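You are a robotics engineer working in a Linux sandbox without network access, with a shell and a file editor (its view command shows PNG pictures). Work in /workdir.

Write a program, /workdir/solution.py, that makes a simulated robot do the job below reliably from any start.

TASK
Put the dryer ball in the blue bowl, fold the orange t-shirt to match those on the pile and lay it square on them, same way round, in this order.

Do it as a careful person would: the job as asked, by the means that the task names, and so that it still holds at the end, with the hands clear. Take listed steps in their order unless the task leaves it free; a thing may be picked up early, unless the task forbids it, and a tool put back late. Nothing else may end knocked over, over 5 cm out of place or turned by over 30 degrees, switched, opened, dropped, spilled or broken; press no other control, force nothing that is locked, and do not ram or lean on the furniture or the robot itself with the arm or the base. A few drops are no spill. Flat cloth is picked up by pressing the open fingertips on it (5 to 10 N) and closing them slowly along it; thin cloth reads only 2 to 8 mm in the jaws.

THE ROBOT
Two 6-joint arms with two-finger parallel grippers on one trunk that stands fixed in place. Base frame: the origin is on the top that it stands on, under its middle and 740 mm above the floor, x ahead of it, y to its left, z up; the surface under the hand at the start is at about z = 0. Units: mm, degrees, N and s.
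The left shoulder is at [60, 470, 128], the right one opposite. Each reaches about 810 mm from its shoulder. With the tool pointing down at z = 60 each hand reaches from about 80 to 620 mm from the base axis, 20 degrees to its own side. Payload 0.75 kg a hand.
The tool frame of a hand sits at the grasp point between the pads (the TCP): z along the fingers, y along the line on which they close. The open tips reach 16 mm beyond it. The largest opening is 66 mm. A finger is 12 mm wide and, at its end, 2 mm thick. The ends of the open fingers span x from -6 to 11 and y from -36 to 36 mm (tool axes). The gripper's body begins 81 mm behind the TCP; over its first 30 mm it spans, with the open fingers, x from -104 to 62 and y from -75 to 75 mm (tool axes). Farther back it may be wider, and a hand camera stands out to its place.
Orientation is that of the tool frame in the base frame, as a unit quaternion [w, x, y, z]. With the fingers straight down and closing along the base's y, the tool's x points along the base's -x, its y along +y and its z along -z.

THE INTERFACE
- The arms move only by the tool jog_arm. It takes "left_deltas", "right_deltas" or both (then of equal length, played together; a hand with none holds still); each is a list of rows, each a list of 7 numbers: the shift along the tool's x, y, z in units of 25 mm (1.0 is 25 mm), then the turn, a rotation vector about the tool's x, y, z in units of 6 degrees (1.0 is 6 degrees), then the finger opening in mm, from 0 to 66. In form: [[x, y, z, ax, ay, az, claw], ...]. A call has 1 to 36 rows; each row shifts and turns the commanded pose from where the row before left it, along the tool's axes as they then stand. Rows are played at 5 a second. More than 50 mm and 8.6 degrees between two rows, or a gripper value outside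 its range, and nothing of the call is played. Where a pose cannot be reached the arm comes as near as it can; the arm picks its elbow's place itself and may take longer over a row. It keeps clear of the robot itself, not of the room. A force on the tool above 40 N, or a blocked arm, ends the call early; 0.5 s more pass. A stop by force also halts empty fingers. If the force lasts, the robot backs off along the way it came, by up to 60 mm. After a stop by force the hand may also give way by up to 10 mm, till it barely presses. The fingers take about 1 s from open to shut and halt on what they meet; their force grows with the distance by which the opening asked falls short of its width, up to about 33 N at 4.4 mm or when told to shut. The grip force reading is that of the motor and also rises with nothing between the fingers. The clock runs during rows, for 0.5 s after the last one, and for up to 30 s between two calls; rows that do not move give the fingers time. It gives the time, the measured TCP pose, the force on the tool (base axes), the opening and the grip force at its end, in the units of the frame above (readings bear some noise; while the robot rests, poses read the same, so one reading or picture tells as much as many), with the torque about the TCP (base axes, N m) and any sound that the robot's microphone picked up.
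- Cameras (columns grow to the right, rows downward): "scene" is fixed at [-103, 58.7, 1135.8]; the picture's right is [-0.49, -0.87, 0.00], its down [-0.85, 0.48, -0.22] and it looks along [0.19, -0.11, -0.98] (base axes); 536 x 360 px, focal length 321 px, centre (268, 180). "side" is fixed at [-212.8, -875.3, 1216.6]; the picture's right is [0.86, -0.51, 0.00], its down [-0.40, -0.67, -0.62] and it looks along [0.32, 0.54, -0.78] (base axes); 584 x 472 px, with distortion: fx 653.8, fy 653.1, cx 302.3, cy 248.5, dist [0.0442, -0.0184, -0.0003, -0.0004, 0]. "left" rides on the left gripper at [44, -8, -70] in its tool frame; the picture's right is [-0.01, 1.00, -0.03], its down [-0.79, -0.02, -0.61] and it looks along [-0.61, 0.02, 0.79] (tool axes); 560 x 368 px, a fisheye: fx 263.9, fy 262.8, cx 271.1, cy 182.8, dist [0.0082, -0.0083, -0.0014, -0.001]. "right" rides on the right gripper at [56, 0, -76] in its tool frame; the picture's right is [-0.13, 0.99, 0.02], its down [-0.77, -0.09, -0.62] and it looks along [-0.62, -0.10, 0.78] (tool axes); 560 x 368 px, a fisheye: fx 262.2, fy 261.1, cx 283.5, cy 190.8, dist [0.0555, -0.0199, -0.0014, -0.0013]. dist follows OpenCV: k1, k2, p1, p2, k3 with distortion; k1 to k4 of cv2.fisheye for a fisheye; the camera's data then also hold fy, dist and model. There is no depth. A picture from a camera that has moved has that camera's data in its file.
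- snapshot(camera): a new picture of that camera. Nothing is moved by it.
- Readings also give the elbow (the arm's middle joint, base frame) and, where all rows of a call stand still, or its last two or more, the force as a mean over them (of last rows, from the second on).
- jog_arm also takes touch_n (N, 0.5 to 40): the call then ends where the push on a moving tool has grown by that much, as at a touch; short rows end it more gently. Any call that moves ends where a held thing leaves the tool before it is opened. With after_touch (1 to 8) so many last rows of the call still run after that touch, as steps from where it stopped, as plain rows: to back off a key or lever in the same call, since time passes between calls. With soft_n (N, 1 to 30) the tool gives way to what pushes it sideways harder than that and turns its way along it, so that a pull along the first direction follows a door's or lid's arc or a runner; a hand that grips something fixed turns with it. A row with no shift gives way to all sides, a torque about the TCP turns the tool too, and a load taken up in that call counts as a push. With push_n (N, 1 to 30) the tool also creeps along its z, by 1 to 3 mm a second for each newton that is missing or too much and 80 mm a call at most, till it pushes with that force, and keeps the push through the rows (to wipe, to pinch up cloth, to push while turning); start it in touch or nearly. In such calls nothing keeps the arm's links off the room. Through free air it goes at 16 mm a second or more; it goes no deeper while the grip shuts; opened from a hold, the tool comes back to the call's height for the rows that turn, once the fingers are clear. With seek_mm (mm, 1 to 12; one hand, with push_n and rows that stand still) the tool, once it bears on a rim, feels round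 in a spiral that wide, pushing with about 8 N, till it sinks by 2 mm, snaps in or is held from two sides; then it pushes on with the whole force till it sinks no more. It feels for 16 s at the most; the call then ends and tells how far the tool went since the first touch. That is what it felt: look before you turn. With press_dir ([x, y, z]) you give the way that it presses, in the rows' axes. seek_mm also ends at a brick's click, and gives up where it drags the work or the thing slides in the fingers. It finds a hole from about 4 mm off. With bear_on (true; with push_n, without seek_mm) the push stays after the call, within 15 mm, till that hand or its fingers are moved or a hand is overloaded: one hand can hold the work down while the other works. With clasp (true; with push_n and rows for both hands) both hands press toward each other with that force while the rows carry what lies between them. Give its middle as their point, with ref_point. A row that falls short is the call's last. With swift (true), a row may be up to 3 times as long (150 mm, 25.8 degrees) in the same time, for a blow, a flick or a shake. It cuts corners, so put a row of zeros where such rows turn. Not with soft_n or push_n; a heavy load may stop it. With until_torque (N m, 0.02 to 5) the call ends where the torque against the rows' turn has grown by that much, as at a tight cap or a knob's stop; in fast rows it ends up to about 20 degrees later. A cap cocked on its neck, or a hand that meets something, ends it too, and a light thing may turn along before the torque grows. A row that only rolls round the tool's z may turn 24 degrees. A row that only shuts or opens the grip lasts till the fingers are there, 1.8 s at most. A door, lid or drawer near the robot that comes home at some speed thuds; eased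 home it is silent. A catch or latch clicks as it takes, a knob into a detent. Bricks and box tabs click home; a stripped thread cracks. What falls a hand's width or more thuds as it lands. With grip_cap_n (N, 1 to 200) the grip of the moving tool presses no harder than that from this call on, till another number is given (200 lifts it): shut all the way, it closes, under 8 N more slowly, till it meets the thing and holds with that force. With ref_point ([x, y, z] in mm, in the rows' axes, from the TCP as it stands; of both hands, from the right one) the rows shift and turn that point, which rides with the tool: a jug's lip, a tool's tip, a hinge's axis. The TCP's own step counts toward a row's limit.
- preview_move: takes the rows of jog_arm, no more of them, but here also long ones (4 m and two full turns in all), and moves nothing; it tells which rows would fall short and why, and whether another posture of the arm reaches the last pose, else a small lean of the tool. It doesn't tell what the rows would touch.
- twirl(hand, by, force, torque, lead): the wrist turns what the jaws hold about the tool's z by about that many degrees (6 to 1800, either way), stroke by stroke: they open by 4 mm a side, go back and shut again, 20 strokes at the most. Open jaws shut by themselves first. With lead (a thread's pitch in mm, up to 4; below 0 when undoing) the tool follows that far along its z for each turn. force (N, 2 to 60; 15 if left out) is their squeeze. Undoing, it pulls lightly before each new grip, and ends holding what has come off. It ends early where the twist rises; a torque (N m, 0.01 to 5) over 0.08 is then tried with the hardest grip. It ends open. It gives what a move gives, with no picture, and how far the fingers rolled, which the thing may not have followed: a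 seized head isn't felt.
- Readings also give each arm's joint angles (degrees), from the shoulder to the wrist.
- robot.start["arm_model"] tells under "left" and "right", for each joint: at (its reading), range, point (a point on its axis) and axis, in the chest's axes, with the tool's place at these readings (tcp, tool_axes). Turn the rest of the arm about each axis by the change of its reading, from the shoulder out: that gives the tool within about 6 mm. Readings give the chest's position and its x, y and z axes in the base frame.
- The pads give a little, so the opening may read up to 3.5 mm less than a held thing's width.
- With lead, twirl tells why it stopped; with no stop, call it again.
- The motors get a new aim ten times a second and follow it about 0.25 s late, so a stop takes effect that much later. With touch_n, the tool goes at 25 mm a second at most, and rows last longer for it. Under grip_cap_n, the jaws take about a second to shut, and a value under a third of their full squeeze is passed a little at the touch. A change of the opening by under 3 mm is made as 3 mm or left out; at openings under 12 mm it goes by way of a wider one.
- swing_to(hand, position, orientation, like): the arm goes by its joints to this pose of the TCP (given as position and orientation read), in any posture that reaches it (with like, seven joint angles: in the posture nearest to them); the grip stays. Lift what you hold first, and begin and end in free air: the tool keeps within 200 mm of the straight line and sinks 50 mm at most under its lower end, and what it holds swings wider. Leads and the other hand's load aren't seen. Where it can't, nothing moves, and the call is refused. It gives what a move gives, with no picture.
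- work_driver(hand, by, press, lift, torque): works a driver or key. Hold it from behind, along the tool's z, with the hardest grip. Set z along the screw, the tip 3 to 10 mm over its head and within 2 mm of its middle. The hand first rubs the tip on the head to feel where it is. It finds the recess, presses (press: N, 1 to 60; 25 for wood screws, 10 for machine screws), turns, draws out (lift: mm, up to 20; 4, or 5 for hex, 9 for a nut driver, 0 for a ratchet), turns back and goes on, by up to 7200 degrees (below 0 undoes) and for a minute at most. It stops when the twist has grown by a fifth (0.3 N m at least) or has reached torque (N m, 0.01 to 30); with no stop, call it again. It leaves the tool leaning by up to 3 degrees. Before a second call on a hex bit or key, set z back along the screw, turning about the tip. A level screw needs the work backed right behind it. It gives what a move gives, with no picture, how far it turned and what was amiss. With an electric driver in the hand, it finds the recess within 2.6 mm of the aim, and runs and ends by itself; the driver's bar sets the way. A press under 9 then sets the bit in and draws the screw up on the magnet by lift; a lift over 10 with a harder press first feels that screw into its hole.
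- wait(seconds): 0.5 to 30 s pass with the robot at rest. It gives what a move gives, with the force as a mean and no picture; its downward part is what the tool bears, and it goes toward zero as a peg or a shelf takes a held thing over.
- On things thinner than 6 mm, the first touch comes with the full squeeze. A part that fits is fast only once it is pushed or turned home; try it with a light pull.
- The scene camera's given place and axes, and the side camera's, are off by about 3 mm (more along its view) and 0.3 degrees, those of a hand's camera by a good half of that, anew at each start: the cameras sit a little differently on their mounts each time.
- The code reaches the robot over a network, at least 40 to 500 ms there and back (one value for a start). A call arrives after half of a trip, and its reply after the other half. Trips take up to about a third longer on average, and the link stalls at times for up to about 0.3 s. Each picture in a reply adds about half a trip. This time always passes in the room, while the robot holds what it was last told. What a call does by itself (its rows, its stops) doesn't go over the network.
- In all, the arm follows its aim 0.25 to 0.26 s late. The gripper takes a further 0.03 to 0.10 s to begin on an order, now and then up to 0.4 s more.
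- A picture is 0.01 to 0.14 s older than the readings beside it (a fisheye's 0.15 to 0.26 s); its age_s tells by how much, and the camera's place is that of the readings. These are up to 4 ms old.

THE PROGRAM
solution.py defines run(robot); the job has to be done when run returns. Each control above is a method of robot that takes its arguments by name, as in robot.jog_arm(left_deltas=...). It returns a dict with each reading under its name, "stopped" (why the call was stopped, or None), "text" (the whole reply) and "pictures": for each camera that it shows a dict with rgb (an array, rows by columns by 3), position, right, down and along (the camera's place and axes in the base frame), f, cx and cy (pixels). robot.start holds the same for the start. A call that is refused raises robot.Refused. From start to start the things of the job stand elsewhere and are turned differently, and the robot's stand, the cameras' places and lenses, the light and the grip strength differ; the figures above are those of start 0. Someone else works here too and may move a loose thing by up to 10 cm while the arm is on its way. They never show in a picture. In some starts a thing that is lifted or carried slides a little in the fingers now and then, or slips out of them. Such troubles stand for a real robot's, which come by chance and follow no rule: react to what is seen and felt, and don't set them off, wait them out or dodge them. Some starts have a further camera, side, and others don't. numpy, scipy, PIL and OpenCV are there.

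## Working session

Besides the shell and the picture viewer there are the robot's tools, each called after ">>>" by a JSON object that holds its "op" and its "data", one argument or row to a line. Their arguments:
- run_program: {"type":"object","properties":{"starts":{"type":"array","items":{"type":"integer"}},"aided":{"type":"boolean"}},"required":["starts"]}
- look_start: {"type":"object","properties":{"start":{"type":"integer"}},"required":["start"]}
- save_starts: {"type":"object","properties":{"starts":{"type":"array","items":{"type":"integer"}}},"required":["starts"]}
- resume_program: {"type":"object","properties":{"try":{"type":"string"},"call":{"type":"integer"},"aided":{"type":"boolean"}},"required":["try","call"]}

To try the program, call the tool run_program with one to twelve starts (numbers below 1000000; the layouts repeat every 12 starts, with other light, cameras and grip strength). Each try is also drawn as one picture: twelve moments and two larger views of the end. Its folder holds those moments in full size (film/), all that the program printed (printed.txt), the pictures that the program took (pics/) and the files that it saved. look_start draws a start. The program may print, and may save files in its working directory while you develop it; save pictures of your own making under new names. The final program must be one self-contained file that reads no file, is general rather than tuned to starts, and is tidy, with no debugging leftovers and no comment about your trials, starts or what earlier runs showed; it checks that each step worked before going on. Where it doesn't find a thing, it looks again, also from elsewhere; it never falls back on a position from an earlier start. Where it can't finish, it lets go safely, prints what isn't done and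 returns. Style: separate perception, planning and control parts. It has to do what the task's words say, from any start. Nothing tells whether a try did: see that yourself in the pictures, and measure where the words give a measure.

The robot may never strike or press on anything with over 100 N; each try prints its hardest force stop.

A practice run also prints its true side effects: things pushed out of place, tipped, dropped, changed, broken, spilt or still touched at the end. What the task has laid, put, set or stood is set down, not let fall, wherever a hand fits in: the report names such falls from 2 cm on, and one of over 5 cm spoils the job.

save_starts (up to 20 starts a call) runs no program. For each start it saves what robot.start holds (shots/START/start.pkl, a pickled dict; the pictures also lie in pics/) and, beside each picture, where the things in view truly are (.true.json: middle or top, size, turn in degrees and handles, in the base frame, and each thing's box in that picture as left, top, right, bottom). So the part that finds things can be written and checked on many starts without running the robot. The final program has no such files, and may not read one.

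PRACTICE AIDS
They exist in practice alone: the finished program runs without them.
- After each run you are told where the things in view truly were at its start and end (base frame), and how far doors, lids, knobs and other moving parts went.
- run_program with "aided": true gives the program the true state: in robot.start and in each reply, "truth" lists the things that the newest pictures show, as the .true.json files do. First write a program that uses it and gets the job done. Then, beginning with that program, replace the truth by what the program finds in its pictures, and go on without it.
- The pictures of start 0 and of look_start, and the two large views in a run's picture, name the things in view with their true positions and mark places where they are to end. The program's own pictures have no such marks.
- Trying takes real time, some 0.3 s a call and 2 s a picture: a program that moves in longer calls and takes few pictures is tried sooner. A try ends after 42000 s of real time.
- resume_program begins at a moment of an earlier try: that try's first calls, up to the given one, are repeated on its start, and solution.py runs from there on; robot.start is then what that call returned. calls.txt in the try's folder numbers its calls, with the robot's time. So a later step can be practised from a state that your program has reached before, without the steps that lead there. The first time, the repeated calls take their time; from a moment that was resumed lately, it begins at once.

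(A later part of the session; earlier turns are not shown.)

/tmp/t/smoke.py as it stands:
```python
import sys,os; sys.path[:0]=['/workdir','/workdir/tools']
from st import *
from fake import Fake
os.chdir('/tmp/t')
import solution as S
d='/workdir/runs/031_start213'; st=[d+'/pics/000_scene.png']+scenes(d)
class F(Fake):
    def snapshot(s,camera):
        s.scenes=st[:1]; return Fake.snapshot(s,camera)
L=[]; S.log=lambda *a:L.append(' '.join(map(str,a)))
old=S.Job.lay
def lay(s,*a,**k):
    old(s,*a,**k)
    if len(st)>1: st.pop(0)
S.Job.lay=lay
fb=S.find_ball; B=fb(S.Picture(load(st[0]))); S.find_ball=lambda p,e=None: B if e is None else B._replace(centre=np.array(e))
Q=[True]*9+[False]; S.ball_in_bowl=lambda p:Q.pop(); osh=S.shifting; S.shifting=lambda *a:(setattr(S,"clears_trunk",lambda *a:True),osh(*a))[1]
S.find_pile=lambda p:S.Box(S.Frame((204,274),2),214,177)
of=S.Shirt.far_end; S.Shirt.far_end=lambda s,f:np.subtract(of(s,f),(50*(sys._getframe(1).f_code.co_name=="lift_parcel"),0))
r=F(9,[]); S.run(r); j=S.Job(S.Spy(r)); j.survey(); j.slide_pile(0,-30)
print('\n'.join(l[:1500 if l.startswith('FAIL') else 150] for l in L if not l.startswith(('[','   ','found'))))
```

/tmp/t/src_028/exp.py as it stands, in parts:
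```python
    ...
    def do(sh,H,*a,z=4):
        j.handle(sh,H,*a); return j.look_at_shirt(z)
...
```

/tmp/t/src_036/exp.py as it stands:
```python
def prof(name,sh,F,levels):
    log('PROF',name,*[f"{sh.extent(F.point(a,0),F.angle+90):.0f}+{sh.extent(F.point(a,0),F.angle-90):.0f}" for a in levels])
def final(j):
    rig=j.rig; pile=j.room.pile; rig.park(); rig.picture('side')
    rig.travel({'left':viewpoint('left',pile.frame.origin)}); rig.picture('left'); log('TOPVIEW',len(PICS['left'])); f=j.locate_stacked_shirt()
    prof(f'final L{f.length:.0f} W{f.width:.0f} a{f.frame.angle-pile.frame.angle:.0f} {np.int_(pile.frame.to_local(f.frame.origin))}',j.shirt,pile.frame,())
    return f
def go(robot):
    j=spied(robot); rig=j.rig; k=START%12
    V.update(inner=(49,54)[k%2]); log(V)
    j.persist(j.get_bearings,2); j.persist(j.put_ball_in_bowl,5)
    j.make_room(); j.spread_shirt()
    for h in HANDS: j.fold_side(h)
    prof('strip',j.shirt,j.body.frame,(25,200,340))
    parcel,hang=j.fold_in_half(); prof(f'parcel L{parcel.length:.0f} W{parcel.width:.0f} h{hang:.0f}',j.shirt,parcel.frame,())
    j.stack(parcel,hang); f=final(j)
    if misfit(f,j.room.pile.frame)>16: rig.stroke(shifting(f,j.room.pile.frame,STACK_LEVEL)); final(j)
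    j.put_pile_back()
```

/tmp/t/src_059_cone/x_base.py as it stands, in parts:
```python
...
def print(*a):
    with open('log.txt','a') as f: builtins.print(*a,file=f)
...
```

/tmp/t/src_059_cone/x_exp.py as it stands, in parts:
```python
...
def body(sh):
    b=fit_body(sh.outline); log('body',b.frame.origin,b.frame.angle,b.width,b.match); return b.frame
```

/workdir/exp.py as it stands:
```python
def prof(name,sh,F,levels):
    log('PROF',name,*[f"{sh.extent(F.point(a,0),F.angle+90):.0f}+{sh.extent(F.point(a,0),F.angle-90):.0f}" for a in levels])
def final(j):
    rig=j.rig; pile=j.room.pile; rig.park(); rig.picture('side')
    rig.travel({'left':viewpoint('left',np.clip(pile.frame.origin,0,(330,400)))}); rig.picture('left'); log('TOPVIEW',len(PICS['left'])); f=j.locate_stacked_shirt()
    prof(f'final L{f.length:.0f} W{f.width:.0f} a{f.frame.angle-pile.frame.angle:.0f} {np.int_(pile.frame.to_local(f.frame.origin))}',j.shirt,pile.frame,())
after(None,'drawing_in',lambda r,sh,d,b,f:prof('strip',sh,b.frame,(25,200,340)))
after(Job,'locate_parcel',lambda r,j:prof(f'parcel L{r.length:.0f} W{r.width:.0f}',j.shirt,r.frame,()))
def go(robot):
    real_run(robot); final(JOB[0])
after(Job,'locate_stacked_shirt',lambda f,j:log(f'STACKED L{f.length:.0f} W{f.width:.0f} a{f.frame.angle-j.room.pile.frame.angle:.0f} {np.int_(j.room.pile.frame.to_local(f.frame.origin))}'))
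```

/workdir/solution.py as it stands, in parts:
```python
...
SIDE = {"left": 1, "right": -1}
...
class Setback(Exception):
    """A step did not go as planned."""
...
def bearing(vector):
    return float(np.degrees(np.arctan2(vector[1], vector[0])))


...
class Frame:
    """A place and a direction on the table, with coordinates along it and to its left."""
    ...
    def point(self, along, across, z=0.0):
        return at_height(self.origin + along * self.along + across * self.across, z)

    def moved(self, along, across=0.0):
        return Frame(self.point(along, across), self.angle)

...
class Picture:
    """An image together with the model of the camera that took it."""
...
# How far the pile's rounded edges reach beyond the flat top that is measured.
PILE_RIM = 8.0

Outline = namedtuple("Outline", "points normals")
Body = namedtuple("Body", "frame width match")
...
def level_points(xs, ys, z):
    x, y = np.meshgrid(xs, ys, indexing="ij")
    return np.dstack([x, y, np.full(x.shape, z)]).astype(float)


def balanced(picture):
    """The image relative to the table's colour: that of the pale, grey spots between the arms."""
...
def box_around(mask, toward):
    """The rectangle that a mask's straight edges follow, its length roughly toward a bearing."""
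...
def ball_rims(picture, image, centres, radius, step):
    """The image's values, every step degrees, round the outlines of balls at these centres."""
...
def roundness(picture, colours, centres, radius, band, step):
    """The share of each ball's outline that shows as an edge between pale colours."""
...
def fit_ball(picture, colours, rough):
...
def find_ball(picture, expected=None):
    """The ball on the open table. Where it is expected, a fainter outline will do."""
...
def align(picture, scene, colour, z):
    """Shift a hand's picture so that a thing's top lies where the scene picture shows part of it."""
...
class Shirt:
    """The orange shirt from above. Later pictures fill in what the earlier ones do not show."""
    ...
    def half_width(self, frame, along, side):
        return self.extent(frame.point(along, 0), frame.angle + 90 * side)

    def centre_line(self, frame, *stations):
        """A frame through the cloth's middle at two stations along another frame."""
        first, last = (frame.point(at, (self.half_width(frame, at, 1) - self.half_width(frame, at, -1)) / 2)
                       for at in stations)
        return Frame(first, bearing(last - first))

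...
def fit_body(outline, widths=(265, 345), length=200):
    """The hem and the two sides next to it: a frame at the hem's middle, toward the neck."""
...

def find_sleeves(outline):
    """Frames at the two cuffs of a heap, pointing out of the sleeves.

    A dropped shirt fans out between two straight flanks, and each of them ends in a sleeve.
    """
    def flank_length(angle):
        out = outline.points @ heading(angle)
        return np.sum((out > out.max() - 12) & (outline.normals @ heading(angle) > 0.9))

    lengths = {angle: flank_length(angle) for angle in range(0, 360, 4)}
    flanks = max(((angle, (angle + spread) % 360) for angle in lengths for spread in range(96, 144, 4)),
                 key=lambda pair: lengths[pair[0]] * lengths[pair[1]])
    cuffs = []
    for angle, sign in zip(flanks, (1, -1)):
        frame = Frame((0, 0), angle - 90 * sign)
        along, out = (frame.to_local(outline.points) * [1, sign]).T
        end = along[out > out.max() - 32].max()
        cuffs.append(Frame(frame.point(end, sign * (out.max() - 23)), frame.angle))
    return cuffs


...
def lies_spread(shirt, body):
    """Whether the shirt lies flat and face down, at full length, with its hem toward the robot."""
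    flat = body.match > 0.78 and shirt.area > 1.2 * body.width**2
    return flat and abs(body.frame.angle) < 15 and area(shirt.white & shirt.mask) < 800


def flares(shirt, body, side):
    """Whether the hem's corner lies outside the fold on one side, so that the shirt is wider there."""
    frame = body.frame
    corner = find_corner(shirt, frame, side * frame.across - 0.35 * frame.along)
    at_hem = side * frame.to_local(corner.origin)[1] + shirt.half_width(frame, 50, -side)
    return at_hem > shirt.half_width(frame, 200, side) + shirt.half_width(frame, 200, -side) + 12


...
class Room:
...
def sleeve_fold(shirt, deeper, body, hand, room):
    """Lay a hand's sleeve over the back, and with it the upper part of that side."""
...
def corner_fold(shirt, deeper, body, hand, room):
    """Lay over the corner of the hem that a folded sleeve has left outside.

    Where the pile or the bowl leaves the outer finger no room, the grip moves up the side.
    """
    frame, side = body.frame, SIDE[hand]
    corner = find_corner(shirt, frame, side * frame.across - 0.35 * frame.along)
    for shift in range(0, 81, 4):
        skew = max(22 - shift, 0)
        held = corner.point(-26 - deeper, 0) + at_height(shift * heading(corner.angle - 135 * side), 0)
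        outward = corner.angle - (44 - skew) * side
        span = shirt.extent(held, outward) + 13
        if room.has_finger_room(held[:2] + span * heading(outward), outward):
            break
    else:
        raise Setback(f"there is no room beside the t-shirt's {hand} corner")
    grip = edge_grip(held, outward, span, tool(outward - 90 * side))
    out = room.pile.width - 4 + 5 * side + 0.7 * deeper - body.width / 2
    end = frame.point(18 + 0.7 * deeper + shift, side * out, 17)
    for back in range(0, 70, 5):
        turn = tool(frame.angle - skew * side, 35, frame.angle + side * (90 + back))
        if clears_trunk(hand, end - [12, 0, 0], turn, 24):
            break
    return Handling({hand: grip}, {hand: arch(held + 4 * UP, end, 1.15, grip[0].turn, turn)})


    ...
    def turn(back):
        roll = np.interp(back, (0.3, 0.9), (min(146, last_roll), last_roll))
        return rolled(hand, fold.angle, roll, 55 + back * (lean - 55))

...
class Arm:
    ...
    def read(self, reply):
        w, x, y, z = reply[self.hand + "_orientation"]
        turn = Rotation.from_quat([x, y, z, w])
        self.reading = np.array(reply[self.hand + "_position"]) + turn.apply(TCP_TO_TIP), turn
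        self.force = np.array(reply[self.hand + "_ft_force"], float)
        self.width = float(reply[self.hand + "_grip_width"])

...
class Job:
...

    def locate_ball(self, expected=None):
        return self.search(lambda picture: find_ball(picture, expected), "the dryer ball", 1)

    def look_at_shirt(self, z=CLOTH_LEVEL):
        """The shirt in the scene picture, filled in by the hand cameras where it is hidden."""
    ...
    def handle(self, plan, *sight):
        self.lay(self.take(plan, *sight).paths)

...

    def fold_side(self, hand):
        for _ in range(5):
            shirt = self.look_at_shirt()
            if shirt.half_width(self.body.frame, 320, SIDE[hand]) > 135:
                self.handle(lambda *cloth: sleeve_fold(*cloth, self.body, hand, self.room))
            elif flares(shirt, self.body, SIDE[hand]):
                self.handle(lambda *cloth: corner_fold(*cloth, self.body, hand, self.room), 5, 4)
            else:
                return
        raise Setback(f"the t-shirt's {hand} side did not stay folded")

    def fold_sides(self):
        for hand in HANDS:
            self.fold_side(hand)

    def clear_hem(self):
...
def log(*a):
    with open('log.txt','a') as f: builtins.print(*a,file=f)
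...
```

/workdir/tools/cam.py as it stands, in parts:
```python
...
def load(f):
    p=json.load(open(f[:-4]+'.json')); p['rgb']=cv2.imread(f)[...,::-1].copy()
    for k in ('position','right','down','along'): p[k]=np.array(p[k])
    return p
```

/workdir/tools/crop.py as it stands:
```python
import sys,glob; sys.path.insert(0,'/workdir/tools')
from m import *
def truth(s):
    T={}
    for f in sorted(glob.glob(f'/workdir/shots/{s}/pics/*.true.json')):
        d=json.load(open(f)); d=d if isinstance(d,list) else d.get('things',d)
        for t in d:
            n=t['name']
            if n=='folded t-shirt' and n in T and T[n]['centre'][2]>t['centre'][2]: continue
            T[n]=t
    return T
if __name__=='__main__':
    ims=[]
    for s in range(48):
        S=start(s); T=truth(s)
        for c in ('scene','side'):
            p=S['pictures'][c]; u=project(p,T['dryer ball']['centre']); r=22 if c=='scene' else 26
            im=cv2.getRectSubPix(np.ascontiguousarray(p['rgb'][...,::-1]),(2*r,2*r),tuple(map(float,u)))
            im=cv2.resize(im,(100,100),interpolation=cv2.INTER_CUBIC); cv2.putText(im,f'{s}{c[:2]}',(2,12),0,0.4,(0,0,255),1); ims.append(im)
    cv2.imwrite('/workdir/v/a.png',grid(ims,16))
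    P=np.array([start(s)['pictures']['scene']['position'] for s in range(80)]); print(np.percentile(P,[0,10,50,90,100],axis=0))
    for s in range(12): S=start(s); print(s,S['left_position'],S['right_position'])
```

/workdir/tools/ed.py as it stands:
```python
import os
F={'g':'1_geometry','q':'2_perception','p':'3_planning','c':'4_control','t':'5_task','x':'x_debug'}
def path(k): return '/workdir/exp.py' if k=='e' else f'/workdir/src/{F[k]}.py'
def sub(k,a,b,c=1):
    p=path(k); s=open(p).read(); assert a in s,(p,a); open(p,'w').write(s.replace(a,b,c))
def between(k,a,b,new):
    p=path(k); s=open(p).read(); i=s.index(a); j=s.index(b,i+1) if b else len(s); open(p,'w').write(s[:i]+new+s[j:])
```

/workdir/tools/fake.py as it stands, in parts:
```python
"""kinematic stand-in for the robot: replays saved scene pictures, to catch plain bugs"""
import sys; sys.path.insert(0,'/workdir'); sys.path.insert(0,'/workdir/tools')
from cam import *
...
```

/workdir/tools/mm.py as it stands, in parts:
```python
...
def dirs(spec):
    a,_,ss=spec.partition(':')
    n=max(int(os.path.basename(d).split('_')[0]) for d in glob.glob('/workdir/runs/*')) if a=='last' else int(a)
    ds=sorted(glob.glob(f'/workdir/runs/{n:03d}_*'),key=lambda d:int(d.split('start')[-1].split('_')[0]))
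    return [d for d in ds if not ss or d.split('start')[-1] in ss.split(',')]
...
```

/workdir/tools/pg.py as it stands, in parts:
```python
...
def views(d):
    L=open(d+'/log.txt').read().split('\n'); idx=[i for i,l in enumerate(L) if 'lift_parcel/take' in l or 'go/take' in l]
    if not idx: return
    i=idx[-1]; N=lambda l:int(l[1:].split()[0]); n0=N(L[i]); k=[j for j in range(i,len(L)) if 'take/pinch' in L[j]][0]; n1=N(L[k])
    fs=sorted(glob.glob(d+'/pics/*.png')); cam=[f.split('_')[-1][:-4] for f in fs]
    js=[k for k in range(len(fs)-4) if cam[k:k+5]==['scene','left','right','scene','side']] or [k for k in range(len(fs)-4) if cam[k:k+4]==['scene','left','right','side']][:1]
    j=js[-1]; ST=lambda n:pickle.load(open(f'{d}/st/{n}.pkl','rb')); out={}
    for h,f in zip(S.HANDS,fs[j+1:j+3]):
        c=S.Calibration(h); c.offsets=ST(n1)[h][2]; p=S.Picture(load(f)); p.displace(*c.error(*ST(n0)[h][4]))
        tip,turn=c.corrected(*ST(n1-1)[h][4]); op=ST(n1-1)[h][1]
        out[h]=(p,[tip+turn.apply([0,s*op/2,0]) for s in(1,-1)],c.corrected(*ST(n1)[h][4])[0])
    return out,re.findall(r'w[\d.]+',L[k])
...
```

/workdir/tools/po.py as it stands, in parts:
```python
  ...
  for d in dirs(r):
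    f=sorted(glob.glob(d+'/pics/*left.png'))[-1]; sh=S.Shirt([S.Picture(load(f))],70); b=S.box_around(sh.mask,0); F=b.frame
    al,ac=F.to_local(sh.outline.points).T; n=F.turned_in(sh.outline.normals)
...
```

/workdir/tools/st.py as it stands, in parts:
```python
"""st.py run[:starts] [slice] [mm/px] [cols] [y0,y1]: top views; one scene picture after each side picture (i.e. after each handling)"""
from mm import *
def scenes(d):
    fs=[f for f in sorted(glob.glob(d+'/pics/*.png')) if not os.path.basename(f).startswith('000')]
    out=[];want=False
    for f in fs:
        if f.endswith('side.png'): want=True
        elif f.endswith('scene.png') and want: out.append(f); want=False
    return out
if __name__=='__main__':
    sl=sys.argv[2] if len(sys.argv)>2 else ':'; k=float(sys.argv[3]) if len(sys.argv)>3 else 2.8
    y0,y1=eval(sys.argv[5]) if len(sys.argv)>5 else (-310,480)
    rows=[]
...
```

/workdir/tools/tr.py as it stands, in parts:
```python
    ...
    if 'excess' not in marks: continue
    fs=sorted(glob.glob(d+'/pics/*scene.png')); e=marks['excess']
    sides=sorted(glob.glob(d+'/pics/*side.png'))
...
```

View /workdir/v/a.png

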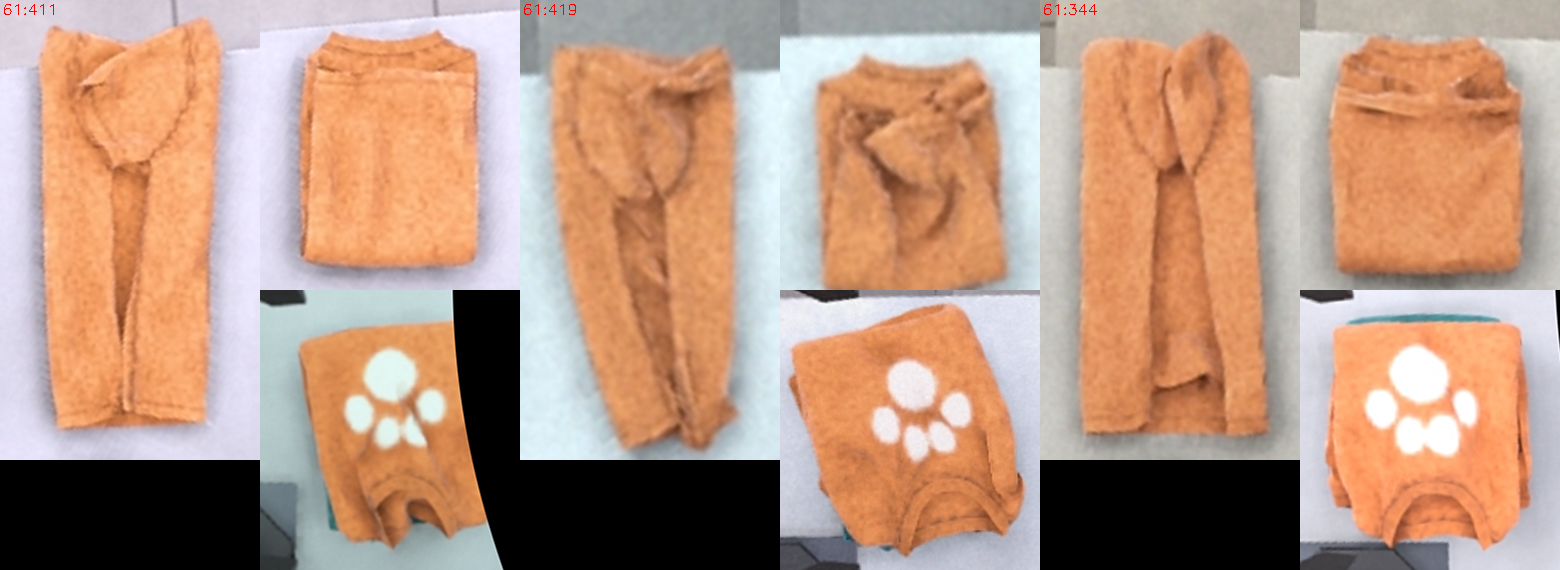

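```bash
cd /workdir; sed -n '/^def ball_rims/,/^def glimpse/p' src/2_perception.py; ls runs/061_start409/pics | grep "right.png" | head -12 | tr '\n' ' '; cd tools; python st.py 61:419 1:6 2.0 5 "(-270,250)"; cp ../v/a.png /tmp/t/b.png; python - <<'E'
import cv2,glob,numpy as np
fs=sorted(glob.glob('/workdir/runs/061_start409/pics/*right.png'))
b=cv2.imread('/tmp/t/b.png')
r=np.hstack([cv2.resize(cv2.imread(fs[i]),(433,285)) for i in (2,4,8)])
cv2.imwrite('/workdir/v/a.png',np.vstack([r,b[:,:r.shape[1]]]))
E
```

```text
def ball_rims(picture, image, centres, radius, step):
    """The image's values, every step degrees, round the outlines of balls at these centres."""
    sight = centres - picture.position
    first = np.cross(sight, [0.0, 1.0, 0.0])
    first, second = (v / np.linalg.norm(v, axis=1, keepdims=True)
                     for v in (first, np.cross(sight, first)))
    cos, sin = heading(np.arange(0, 360, step))[..., None]
    spokes = cos * first[:, None] + sin * second[:, None]
    return sampled(image, picture.project(centres[:, None] + radius * spokes))


def contrast(first, second):
    """The squared difference between colours, in which tint counts for more than brightness."""
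    step = first - second
    return np.sum(step**2, axis=-1) + 12 * (step[..., 0] - step[..., 2]) ** 2


def roundness(picture, colours, centres, radius, band, step):
    """The share of each ball's outline that shows as an edge between pale colours."""
    inner, rim, outer, beyond = (ball_rims(picture, colours, centres, radius + offset, step)
                                 for offset in (-band, 0, band, 13))
    across = contrast(inner, outer)
    along = contrast(np.roll(rim, 1, axis=1), np.roll(rim, -1, axis=1))
    along *= (2.5 * band / (radius * np.radians(step))) ** 2
    edges = (across - along) / (across + along + 0.025**2)
    return np.mean(edges * (pale(inner, 0.45) & pale(outer, 0.35) & pale(beyond, 0.4)), axis=1)


def fit_ball(picture, colours, rough):
    band = max(2.0, 1.3 * np.linalg.norm(rough - picture.position) / picture.focal[0])
    near, fits = np.arange(-8, 8.1, 1.0), []
    for radius in np.arange(23.0, 31.0):
        centres = level_points(rough[0] + near, rough[1] + near, radius).reshape(-1, 3)
        scores = roundness(picture, colours, centres, radius, band, 7.5)
        fits.append((scores.max(), Round(centres[np.argmax(scores), :2], radius)))
    return max(fits, key=lambda fit: fit[0])


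def find_ball(picture, expected=None):
    """The ball on the open table. Where it is expected, a fainter outline will do."""
    colours = cv2.GaussianBlur(balanced(picture), (0, 0), 1.0)
    centres = level_points(range(-160, 480, 5), range(-560, 560, 5), 26).reshape(-1, 3)
    centres = centres[(np.abs(centres[:, 1]) < 380) | (centres[:, 0] > 160)]
    centres = centres[np.linalg.norm(centres[:, :2], axis=1) > TRUNK_RADIUS + 20]
    plain = pale(colours, 0.7).astype(np.float32)
    centres = centres[ball_rims(picture, plain, centres, 10, 45).mean(axis=1) > 0.8]
    if not len(centres):
        return None
    centres, fits = centres[np.argsort(-roundness(picture, colours, centres, 26, 3.5, 15))], []
    while len(centres) and len(fits) < 7:
        fits.append(fit_ball(picture, colours, centres[0]))
        centres = centres[np.linalg.norm(centres - centres[0], axis=1) > 11]
    score, ball = max(fits, key=lambda fit: fit[0])
    likely = expected is not None and np.linalg.norm(ball.centre - expected) < 35
    return ball if score > (0.22 if likely else 0.42) else None


def glimpse(picture, colour, z):
000_right.png 038_right.png 062_right.png 071_right.png 089_right.png 098_right.png 102_right.png 111_right.png 115_right.png 137_right.png 152_right.png 201_right.png 
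```

View /workdir/v/a.png

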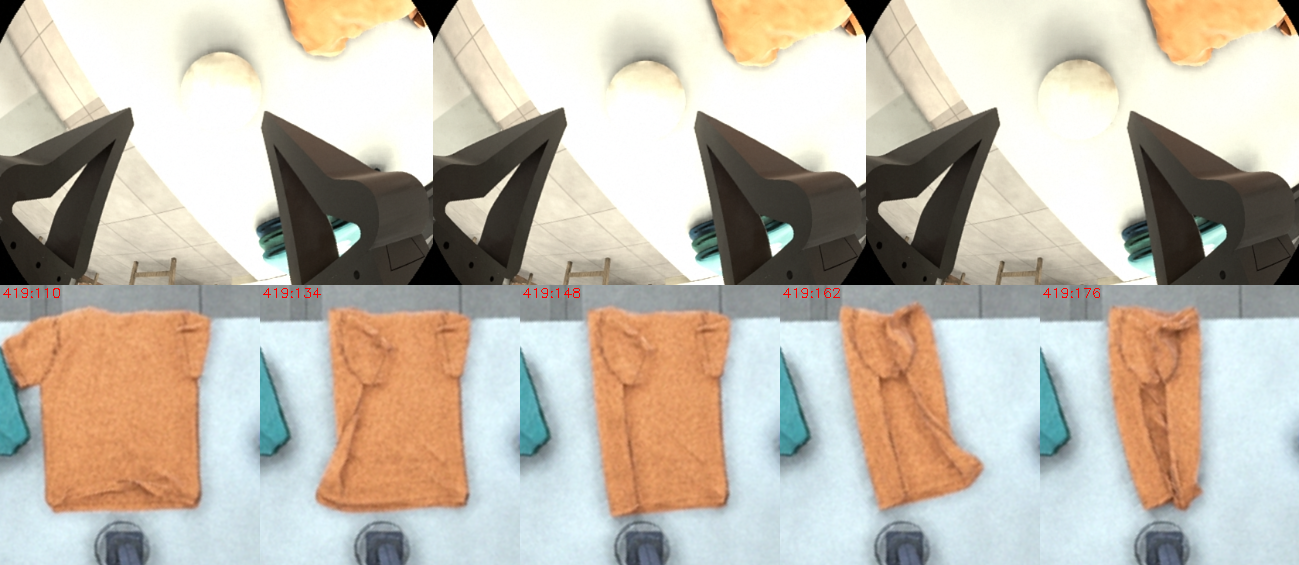

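```bash
cd /workdir/tools; cat > /tmp/t/turn.py <<'E'
import sys,re,pickle; sys.path.insert(0,'/workdir/tools'); sys.path.insert(0,'/workdir')
from st import *
import solution as S
S.log=lambda *a:0
R=[]
for r in sys.argv[1:]:
  for d in dirs(r):
    fs=scenes(d)
    if len(fs)<7: continue
    sh=[S.Shirt([S.Picture(load(f))]) for f in fs[1:6]]
    al=sorted(glob.glob(d+'/pics/*scene.png')); sh[0]=S.Shirt([S.Picture(load(al[al.index(fs[1])+1]))])
    b=S.fit_body(sh[0].outline)
    if not b or not S.lies_spread(sh[0],b) or 'MOVED' in open(d+'/log.txt').read(): continue
    if S.box_around(sh[4].mask,0).length<350 or S.box_around(sh[4].mask,0).width>215: continue
    hw=lambda k,s:np.array([sh[k].half_width(b.frame,a,s) for a in (50,220)])
    R.append([int(r),int(d[-3:]),*(hw(1,-1)-hw(0,-1)),*(hw(2,-1)-hw(0,-1)),*(hw(2,1)+hw(2,-1)-b.width/2),*(hw(3,1)-hw(2,1)),*(hw(4,1)-hw(2,1)),*(hw(4,1)+hw(4,-1))])
a=np.array(R); pickle.dump(a,open('/tmp/t/turn.pkl','wb'))
print('Rdrift(sleeveL) Rdrift(cornerL) lefthalf | Ldrift(sleeveR) Ldrift(cornerR) width; at 50,220'); print(len(a),a.mean(0)[2:],a.std(0)[2:],sep='\n')
print(np.corrcoef(a[:,2],a[:,6])[0,1],np.polyfit(a[:,2],a[:,6],1),np.corrcoef(a[:,8],a[:,12])[0,1],np.polyfit(a[:,8],a[:,12],1))
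print(np.int_(a[np.argsort(a[:,8])[:8]]))
E
python /tmp/t/turn.py 53 54 55 57 60 61; cat > /tmp/t/bs.py <<'E'
import sys; sys.path.insert(0,'/workdir/tools'); sys.path.insert(0,'/workdir')
from st import *
import solution as S
S.log=lambda *a:0
old=S.fit_ball
def fb(*a):
    r=old(*a); print(f'{r[0]:.2f}',np.int_(r[1].centre),int(r[1].radius),end='; '); return r
S.fit_ball=fb
for n in (62,89,102,115): print(n,S.find_ball(S.Picture(load(f'/workdir/runs/061_start409/pics/{n:03d}_right.png'))))
E
python /tmp/t/bs.py
```

```text
Rdrift(sleeveL) Rdrift(cornerL) lefthalf | Ldrift(sleeveR) Ldrift(cornerR) width; at 50,220
66
[ -1.3  -0.2   2.3   0.4  81.6  88.2  -4.1   0.5  -2.3   1.  155.5 170.5]
[2.  0.7 3.8 1.1 4.2 3.9 4.1 1.3 4.4 1.7 8.2 5.2]
0.10908947335365402 [ 0.2 81.9] 0.5834168256270535 [  1.2 160.3]
[[ 60 402  -4   0   4   2  82  86 -18   4 -18   4 145 173]
 [ 61 408   0  -1   8   0  87  93 -16   2 -10   4 140 174]
 [ 61 419   0   0   0   0  87  95 -16   2 -20   2 126 173]
 [ 54 364  -2   0   2   0  66  94 -14   0  -4   4 141 181]
 [ 55 368   0   0   4   0  84  86 -12   4  -2   6 157 171]
 [ 54 363   0   0   0   0  77  91 -10   0  -6   4 141 172]
 [ 60 396  -2   0   4   0  84  90 -10   2 -10   2 162 174]
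 [ 55 381   0   0  -2   0  81  83  -8   0  -8   0 149 167]]
0.26 [238 156] 30; 0.16 [358  36] 23; 0.13 [410  37] 25; 0.11 [225  69] 27; 0.14 [424 167] 27; 0.14 [413 138] 30; 0.12 [245  71] 27; 62 None
0.16 [369  32] 30; 0.24 [231 160] 25; 0.11 [422 165] 27; 0.12 [227  69] 26; 0.11 [413 122] 29; 0.17 [239 147] 29; 0.11 [411  46] 25; 89 None
0.18 [232 153] 26; 0.09 [414 112] 27; 0.11 [428 173] 25; 0.16 [410 131] 30; 0.54 [353   9] 29; 0.14 [416 147] 28; 0.08 [162 182] 30; 102 Round(centre=array([353.,   9.]), radius=np.float64(29.0))
0.07 [414 113] 28; 0.18 [238 147] 27; 0.11 [420 152] 27; 0.13 [416 144] 28; 0.24 [353  12] 30; 0.04 [361  27] 24; 0.11 [434 -52] 28; 115 None
```

```bash
cd /workdir/tools; cat > /tmp/t/bs2.py <<'E'
import sys; sys.path.insert(0,'/workdir/tools'); sys.path.insert(0,'/workdir')
from st import *
import solution as S
S.log=lambda *a:0
for n,c in ((62,(350,12)),(89,(353,10))):
    p=S.Picture(load(f'/workdir/runs/061_start409/pics/{n:03d}_right.png')); col=cv2.GaussianBlur(S.balanced(p),(0,0),1.0)
    sc,b=S.fit_ball(p,col,np.array([*c,26.])); print(sc,b, col.max((0,1)))
    C=np.array([[*b.centre,b.radius]])
    for o in (-2,2): print(np.int_(S.ball_rims(p,p.rgb,C,b.radius+o,20)[0].T))
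    cs=S.level_points(range(335,370,5),range(-5,30,5),26).reshape(-1,3); print(np.int_(100*S.roundness(p,col,cs,26,3.5,15)).reshape(7,7).max(0))
E
python /tmp/t/bs2.py; ls /tmp/t/*ball* /workdir/tools/*ball* 2>/dev/null; grep -c "no longer where" ../runs/0[456]*/log.txt | grep -v ":0"
```

```text
0.29413918 Round(centre=array([347.,  11.]), radius=np.float64(30.0)) [1. 1. 1.]
[[254 254 236 202 187 180 166 163 195 221 233 255 255 255 253 255 255 254]
 [253 253 233 199 183 179 164 159 192 220 228 255 255 255 254 255 254 255]
 [247 239 208 181 168 163 149 144 174 198 203 231 253 255 254 255 255 254]]
[[255 253 253 239 217 212 201 199 228 246 255 253 253 252 255 255 254 255]
 [255 254 253 236 215 211 198 196 225 243 254 253 253 252 255 254 254 255]
 [249 241 234 215 196 192 182 178 204 219 232 233 238 240 251 253 254 255]]
[13  7  7 -2  1  0  7]
0.28701776 Round(centre=array([349.,   4.]), radius=np.float64(30.0)) [1. 1. 1.]
[[254 255 254 205 191 184 178 177 201 229 238 243 254 255 254 254 255 254]
 [254 255 253 203 188 182 177 174 197 227 235 240 254 255 254 254 255 255]
 [254 242 222 184 171 166 161 159 179 205 213 216 241 255 255 253 255 255]]
[[253 255 254 238 211 205 197 203 228 254 254 255 254 255 254 255 254 254]
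 [253 255 254 237 209 202 196 200 226 253 253 254 254 254 254 255 254 254]
 [250 239 233 215 191 184 178 183 204 228 231 236 238 239 254 255 254 254]]
[  3   3  -6   0 -11   0  18]
../runs/061_start409/log.txt:6
```

```bash
cd /workdir/tools; cp ../solution.py /tmp/t/old_solution.py; python - <<'E'
from ed import *
sub('q','''    centres, fits = centres[np.argsort(-roundness(picture, colours, centres, 26, 3.5, 15))], []
''','''    scores = np.max([roundness(picture, colours, centres, radius, 3.5, 15) for radius in (26, 31)], axis=0)
    centres, fits = centres[np.argsort(least_score(centres) - scores)], []
''')
sub('q','''    score, ball = max(fits, key=lambda fit: fit[0])
    likely = expected is not None and np.linalg.norm(ball.centre - expected) < 35
    return ball if score > (0.22 if likely else 0.42) else None
''','''    score, ball = max(fits, key=lambda fit: fit[0] - least_score(fit[1].centre))
    return ball if score > least_score(ball.centre) else None
''')
sub('q','''def find_ball(picture, expected=None):
    """The ball on the open table. Where it is expected, a fainter outline will do."""
''','''def find_ball(picture, expected=np.inf):
    """The ball on the open table. Where it is expected, a fainter outline will do."""
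    def least_score(spots):
        return np.where(np.linalg.norm(spots[..., :2] - expected, axis=-1) < 35, 0.22, 0.42)

''')
sub('q','np.arange(23.0, 31.0)','np.arange(23.0, 33.0)')
sub('t','def locate_ball(self, expected=None)','def locate_ball(self, expected=np.inf)')
between('t','    def fold_side(self, hand):','    def fold_sides(self):','''    def fold_side(self, hand):
        """Lay the sleeve over, then the hem's corner. The other side shows how the shirt turns meanwhile."""
        side = SIDE[hand]
        margins = self.look_at_shirt().margins(self.body.frame, -side)
        for _ in range(5):
            if self.shirt.half_width(self.body.frame, 320, side) > 135:
                self.handle(lambda *cloth: sleeve_fold(*cloth, self.body, hand, self.room))
            elif flares(self.shirt, self.body, side):
                self.handle(lambda *cloth: corner_fold(*cloth, self.body, hand, self.room), 5, 4)
            else:
                return
            self.body = realigned(self.body, self.look_at_shirt(), -side, margins)
        raise Setback(f"the t-shirt's {hand} side did not stay folded")

''')
sub('q','''    def centre_line(self''','''    def margins(self, frame, side):
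        return np.array([self.half_width(frame, along, side) for along in SIDE_STATIONS])

    def centre_line(self''')
sub('q','''Outline = namedtuple''','''# Two distances from the hem between which the shirt's sides are straight.
SIDE_STATIONS = (50, 220)

Outline = namedtuple''')
sub('q','PILE_RIM = 8.0\n\n','PILE_RIM = 8.0\n')
sub('q','''def find_sleeves(outline):''','''def realigned(body, shirt, side, margins):
    """The body, moved so that one side of the shirt lies at the same margins from it as before."""
    drifts = side * np.clip(shirt.margins(body.frame, side) - margins, -25, 25)
    first, last = (body.frame.point(*station) for station in zip(SIDE_STATIONS, drifts))
    return body._replace(frame=Frame(first, bearing(last - first)).moved(-SIDE_STATIONS[0]))


def find_sleeves(outline):''')
sub('p','room.pile.width - 4 + 5 * side','room.pile.width - 7 + 7 * side')
E
cd ..; ./mk; grep -n "ball.radius" src/[1-5]*.py; cd tools; cat > /tmp/t/bs3.py <<'E'
import sys,re,time; sys.path.insert(0,'/workdir/tools'); sys.path.insert(0,'/workdir'); sys.path.insert(0,'/tmp/t')
from st import *
import solution as S, old_solution as O
S.log=O.log=lambda *a:0
n=0
for r in sys.argv[1:]:
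  for d in dirs(r):
    calls=[l for l in open(d+'/calls.txt')]; pics=[f for f in sorted(glob.glob(d+'/pics/*.png')) if '/000_' not in f]
    idx={}; k=0
    for l in calls:
        if 'snapshot' in l: idx[int(re.match(r'\D*(\d+)',l)[1])]=pics[k]; k+=1
    for m in re.finditer(r'\[(\d+) \S+ put_ball_in_bowl/pick_ball .\[ *(\S+) (\S+) (\d+)\]',open(d+'/log.txt').read()):
        if int(m[4])<50 or int(m[1])+1 not in idx: continue
        f=idx[int(m[1])+1]; e=np.array([float(m[2]),float(m[3])]); t=time.time()
        a=S.find_ball(S.Picture(load(f)),e); t=time.time()-t; b=O.find_ball(O.Picture(load(f)),e); n+=1
        if (a is None)!=(b is None) or (a and np.linalg.norm(a.centre-b.centre)>2.5): print(f[-30:],e,a,b)
print(n,t)
E
python /tmp/t/bs3.py 61 60 57 54
```

```text
unused ['START']
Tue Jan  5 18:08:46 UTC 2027
src/5_task.py:179:                              Waypoint(at_height(spot, ball.radius - 16), speed=70)]})
61_start409/pics/062_right.png [357.   3.] Round(centre=array([348.,  13.]), radius=np.float64(32.0)) None
61_start409/pics/089_right.png [353.  -5.] Round(centre=array([352.,   7.]), radius=np.float64(32.0)) None
61_start409/pics/115_right.png [354.  -4.] Round(centre=array([353.,   9.]), radius=np.float64(28.0)) Round(centre=array([353.,  12.]), radius=np.float64(30.0))
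113 0.9909186363220215
```

```bash
cd /workdir/tools; cat > /tmp/t/bs4.py <<'E'
import sys,re,time; sys.path.insert(0,'/workdir/tools'); sys.path.insert(0,'/workdir'); sys.path.insert(0,'/tmp/t')
from st import *
import solution as S, old_solution as O
S.log=O.log=lambda *a:0
n=0
for r in sys.argv[1:]:
  for d in dirs(r):
    fs=sorted(glob.glob(d+'/pics/*scene.png'))
    for f in (fs[1],fs[-1]):
        a=S.find_ball(S.Picture(load(f))); b=O.find_ball(O.Picture(load(f))); n+=1
        if (a is None)!=(b is None) or (a and np.linalg.norm(a.centre-b.centre)>3.5): print(f[-30:],a,b)
print(n)
E
python /tmp/t/bs4.py 61 60 57 55 54 53 52; cat > /tmp/t/tap.py <<'E'
import sys,re; sys.path.insert(0,'/workdir/tools'); sys.path.insert(0,'/workdir')
from st import *
import solution as S
S.log=lambda *a:0
R=[]
for r in sys.argv[1:]:
  for d in dirs(r):
    f=sorted(glob.glob(d+'/pics/*scene.png'))[-1]; g=sorted(glob.glob(d+'/pics/*left.png'))[-1]
    ps=[S.Picture(load(f)),S.Picture(load(g))]; S.align(ps[1],ps[0],S.orange,74); sh=S.Shirt(ps,74)
    if sh.area<30000: continue
    b=S.box_around(sh.mask,0); F=b.frame
    w=[sh.half_width(F,a,1)+sh.half_width(F,a,-1) for a in (-b.length/2+45,0,b.length/2-40)]
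    R.append((w[2]-w[0],r,d[-3:],w,g))
R.sort(reverse=True); print([(int(x[0]),x[2]) for x in R[:12]],np.percentile([x[0] for x in R],[10,50,90]),len(R))
ims=[]
for x in R[:8]:
    c=S.Shirt([S.Picture(load(x[4]))],70).middle; cx,cy=np.int_(c); im=top(load(x[4]),70,cx-140,cx+140,cy-130,cy+130,1.25,False); cv2.putText(im,f'{x[2]} {x[0]:.0f}',(2,14),0,0.5,(0,0,255),1); ims.append(im)
cv2.imwrite('/workdir/v/a.png',np.hstack(ims))
E
rm -f ../v/a.png; python /tmp/t/tap.py 61 60 57 55 54 53 50
```

```text
146
[(277, '372'), (163, '385'), (80, '383'), (20, '371'), (17, '403'), (16, '389'), (16, '382'), (16, '377'), (16, '374'), (14, '372'), (14, '347'), (12, '402')] [-7.7  4.  15.4] 84
```

View /workdir/v/a.png

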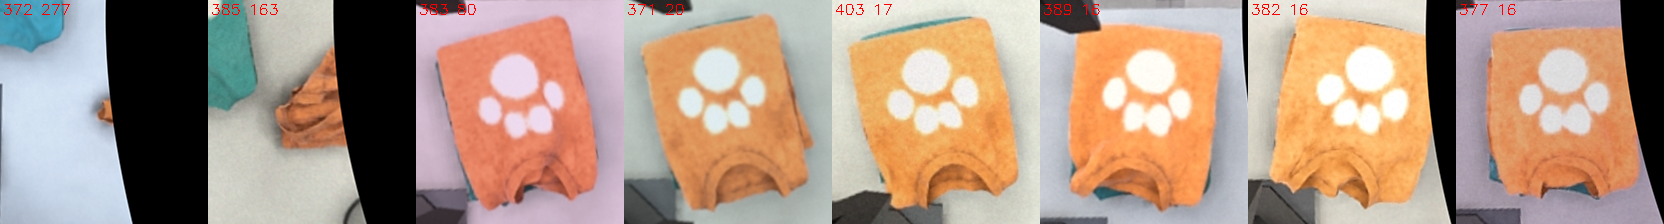

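```bash
cd /workdir; ./mk; python /tmp/t/pl.py > /tmp/t/pl.out; grep -c 'FAIL\|WRAP' /tmp/t/pl.out; cd tools; python /tmp/t/smoke.py | grep -c FAIL; awk 'length>110' ../src/[1-5]*.py; python - <<'E'
import sys; sys.path.insert(0,'/workdir')
from st import *
import solution as S
S.log=lambda *a:0
d=dirs('61:419')[0]; fs=scenes(d); sh=[S.Shirt([S.Picture(load(f))]) for f in fs[1:6]]; b=S.fit_body(sh[0].outline)
m=sh[2].margins(b.frame,1); n=S.realigned(b,sh[3],1,m); print(b,m,n,sh[3].margins(n.frame,1))
E
```

```text
unused ['START']
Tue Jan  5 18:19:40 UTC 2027
0
2
Body(frame=F([69.4  4.3],2.0), width=np.float64(310.04146916158334), match=np.float64(0.919209679852117)) [74. 90.] Body(frame=F([ 70.3 -15. ],8.0), width=np.float64(310.04146916158334), match=np.float64(0.919209679852117)) [72. 89.]
```

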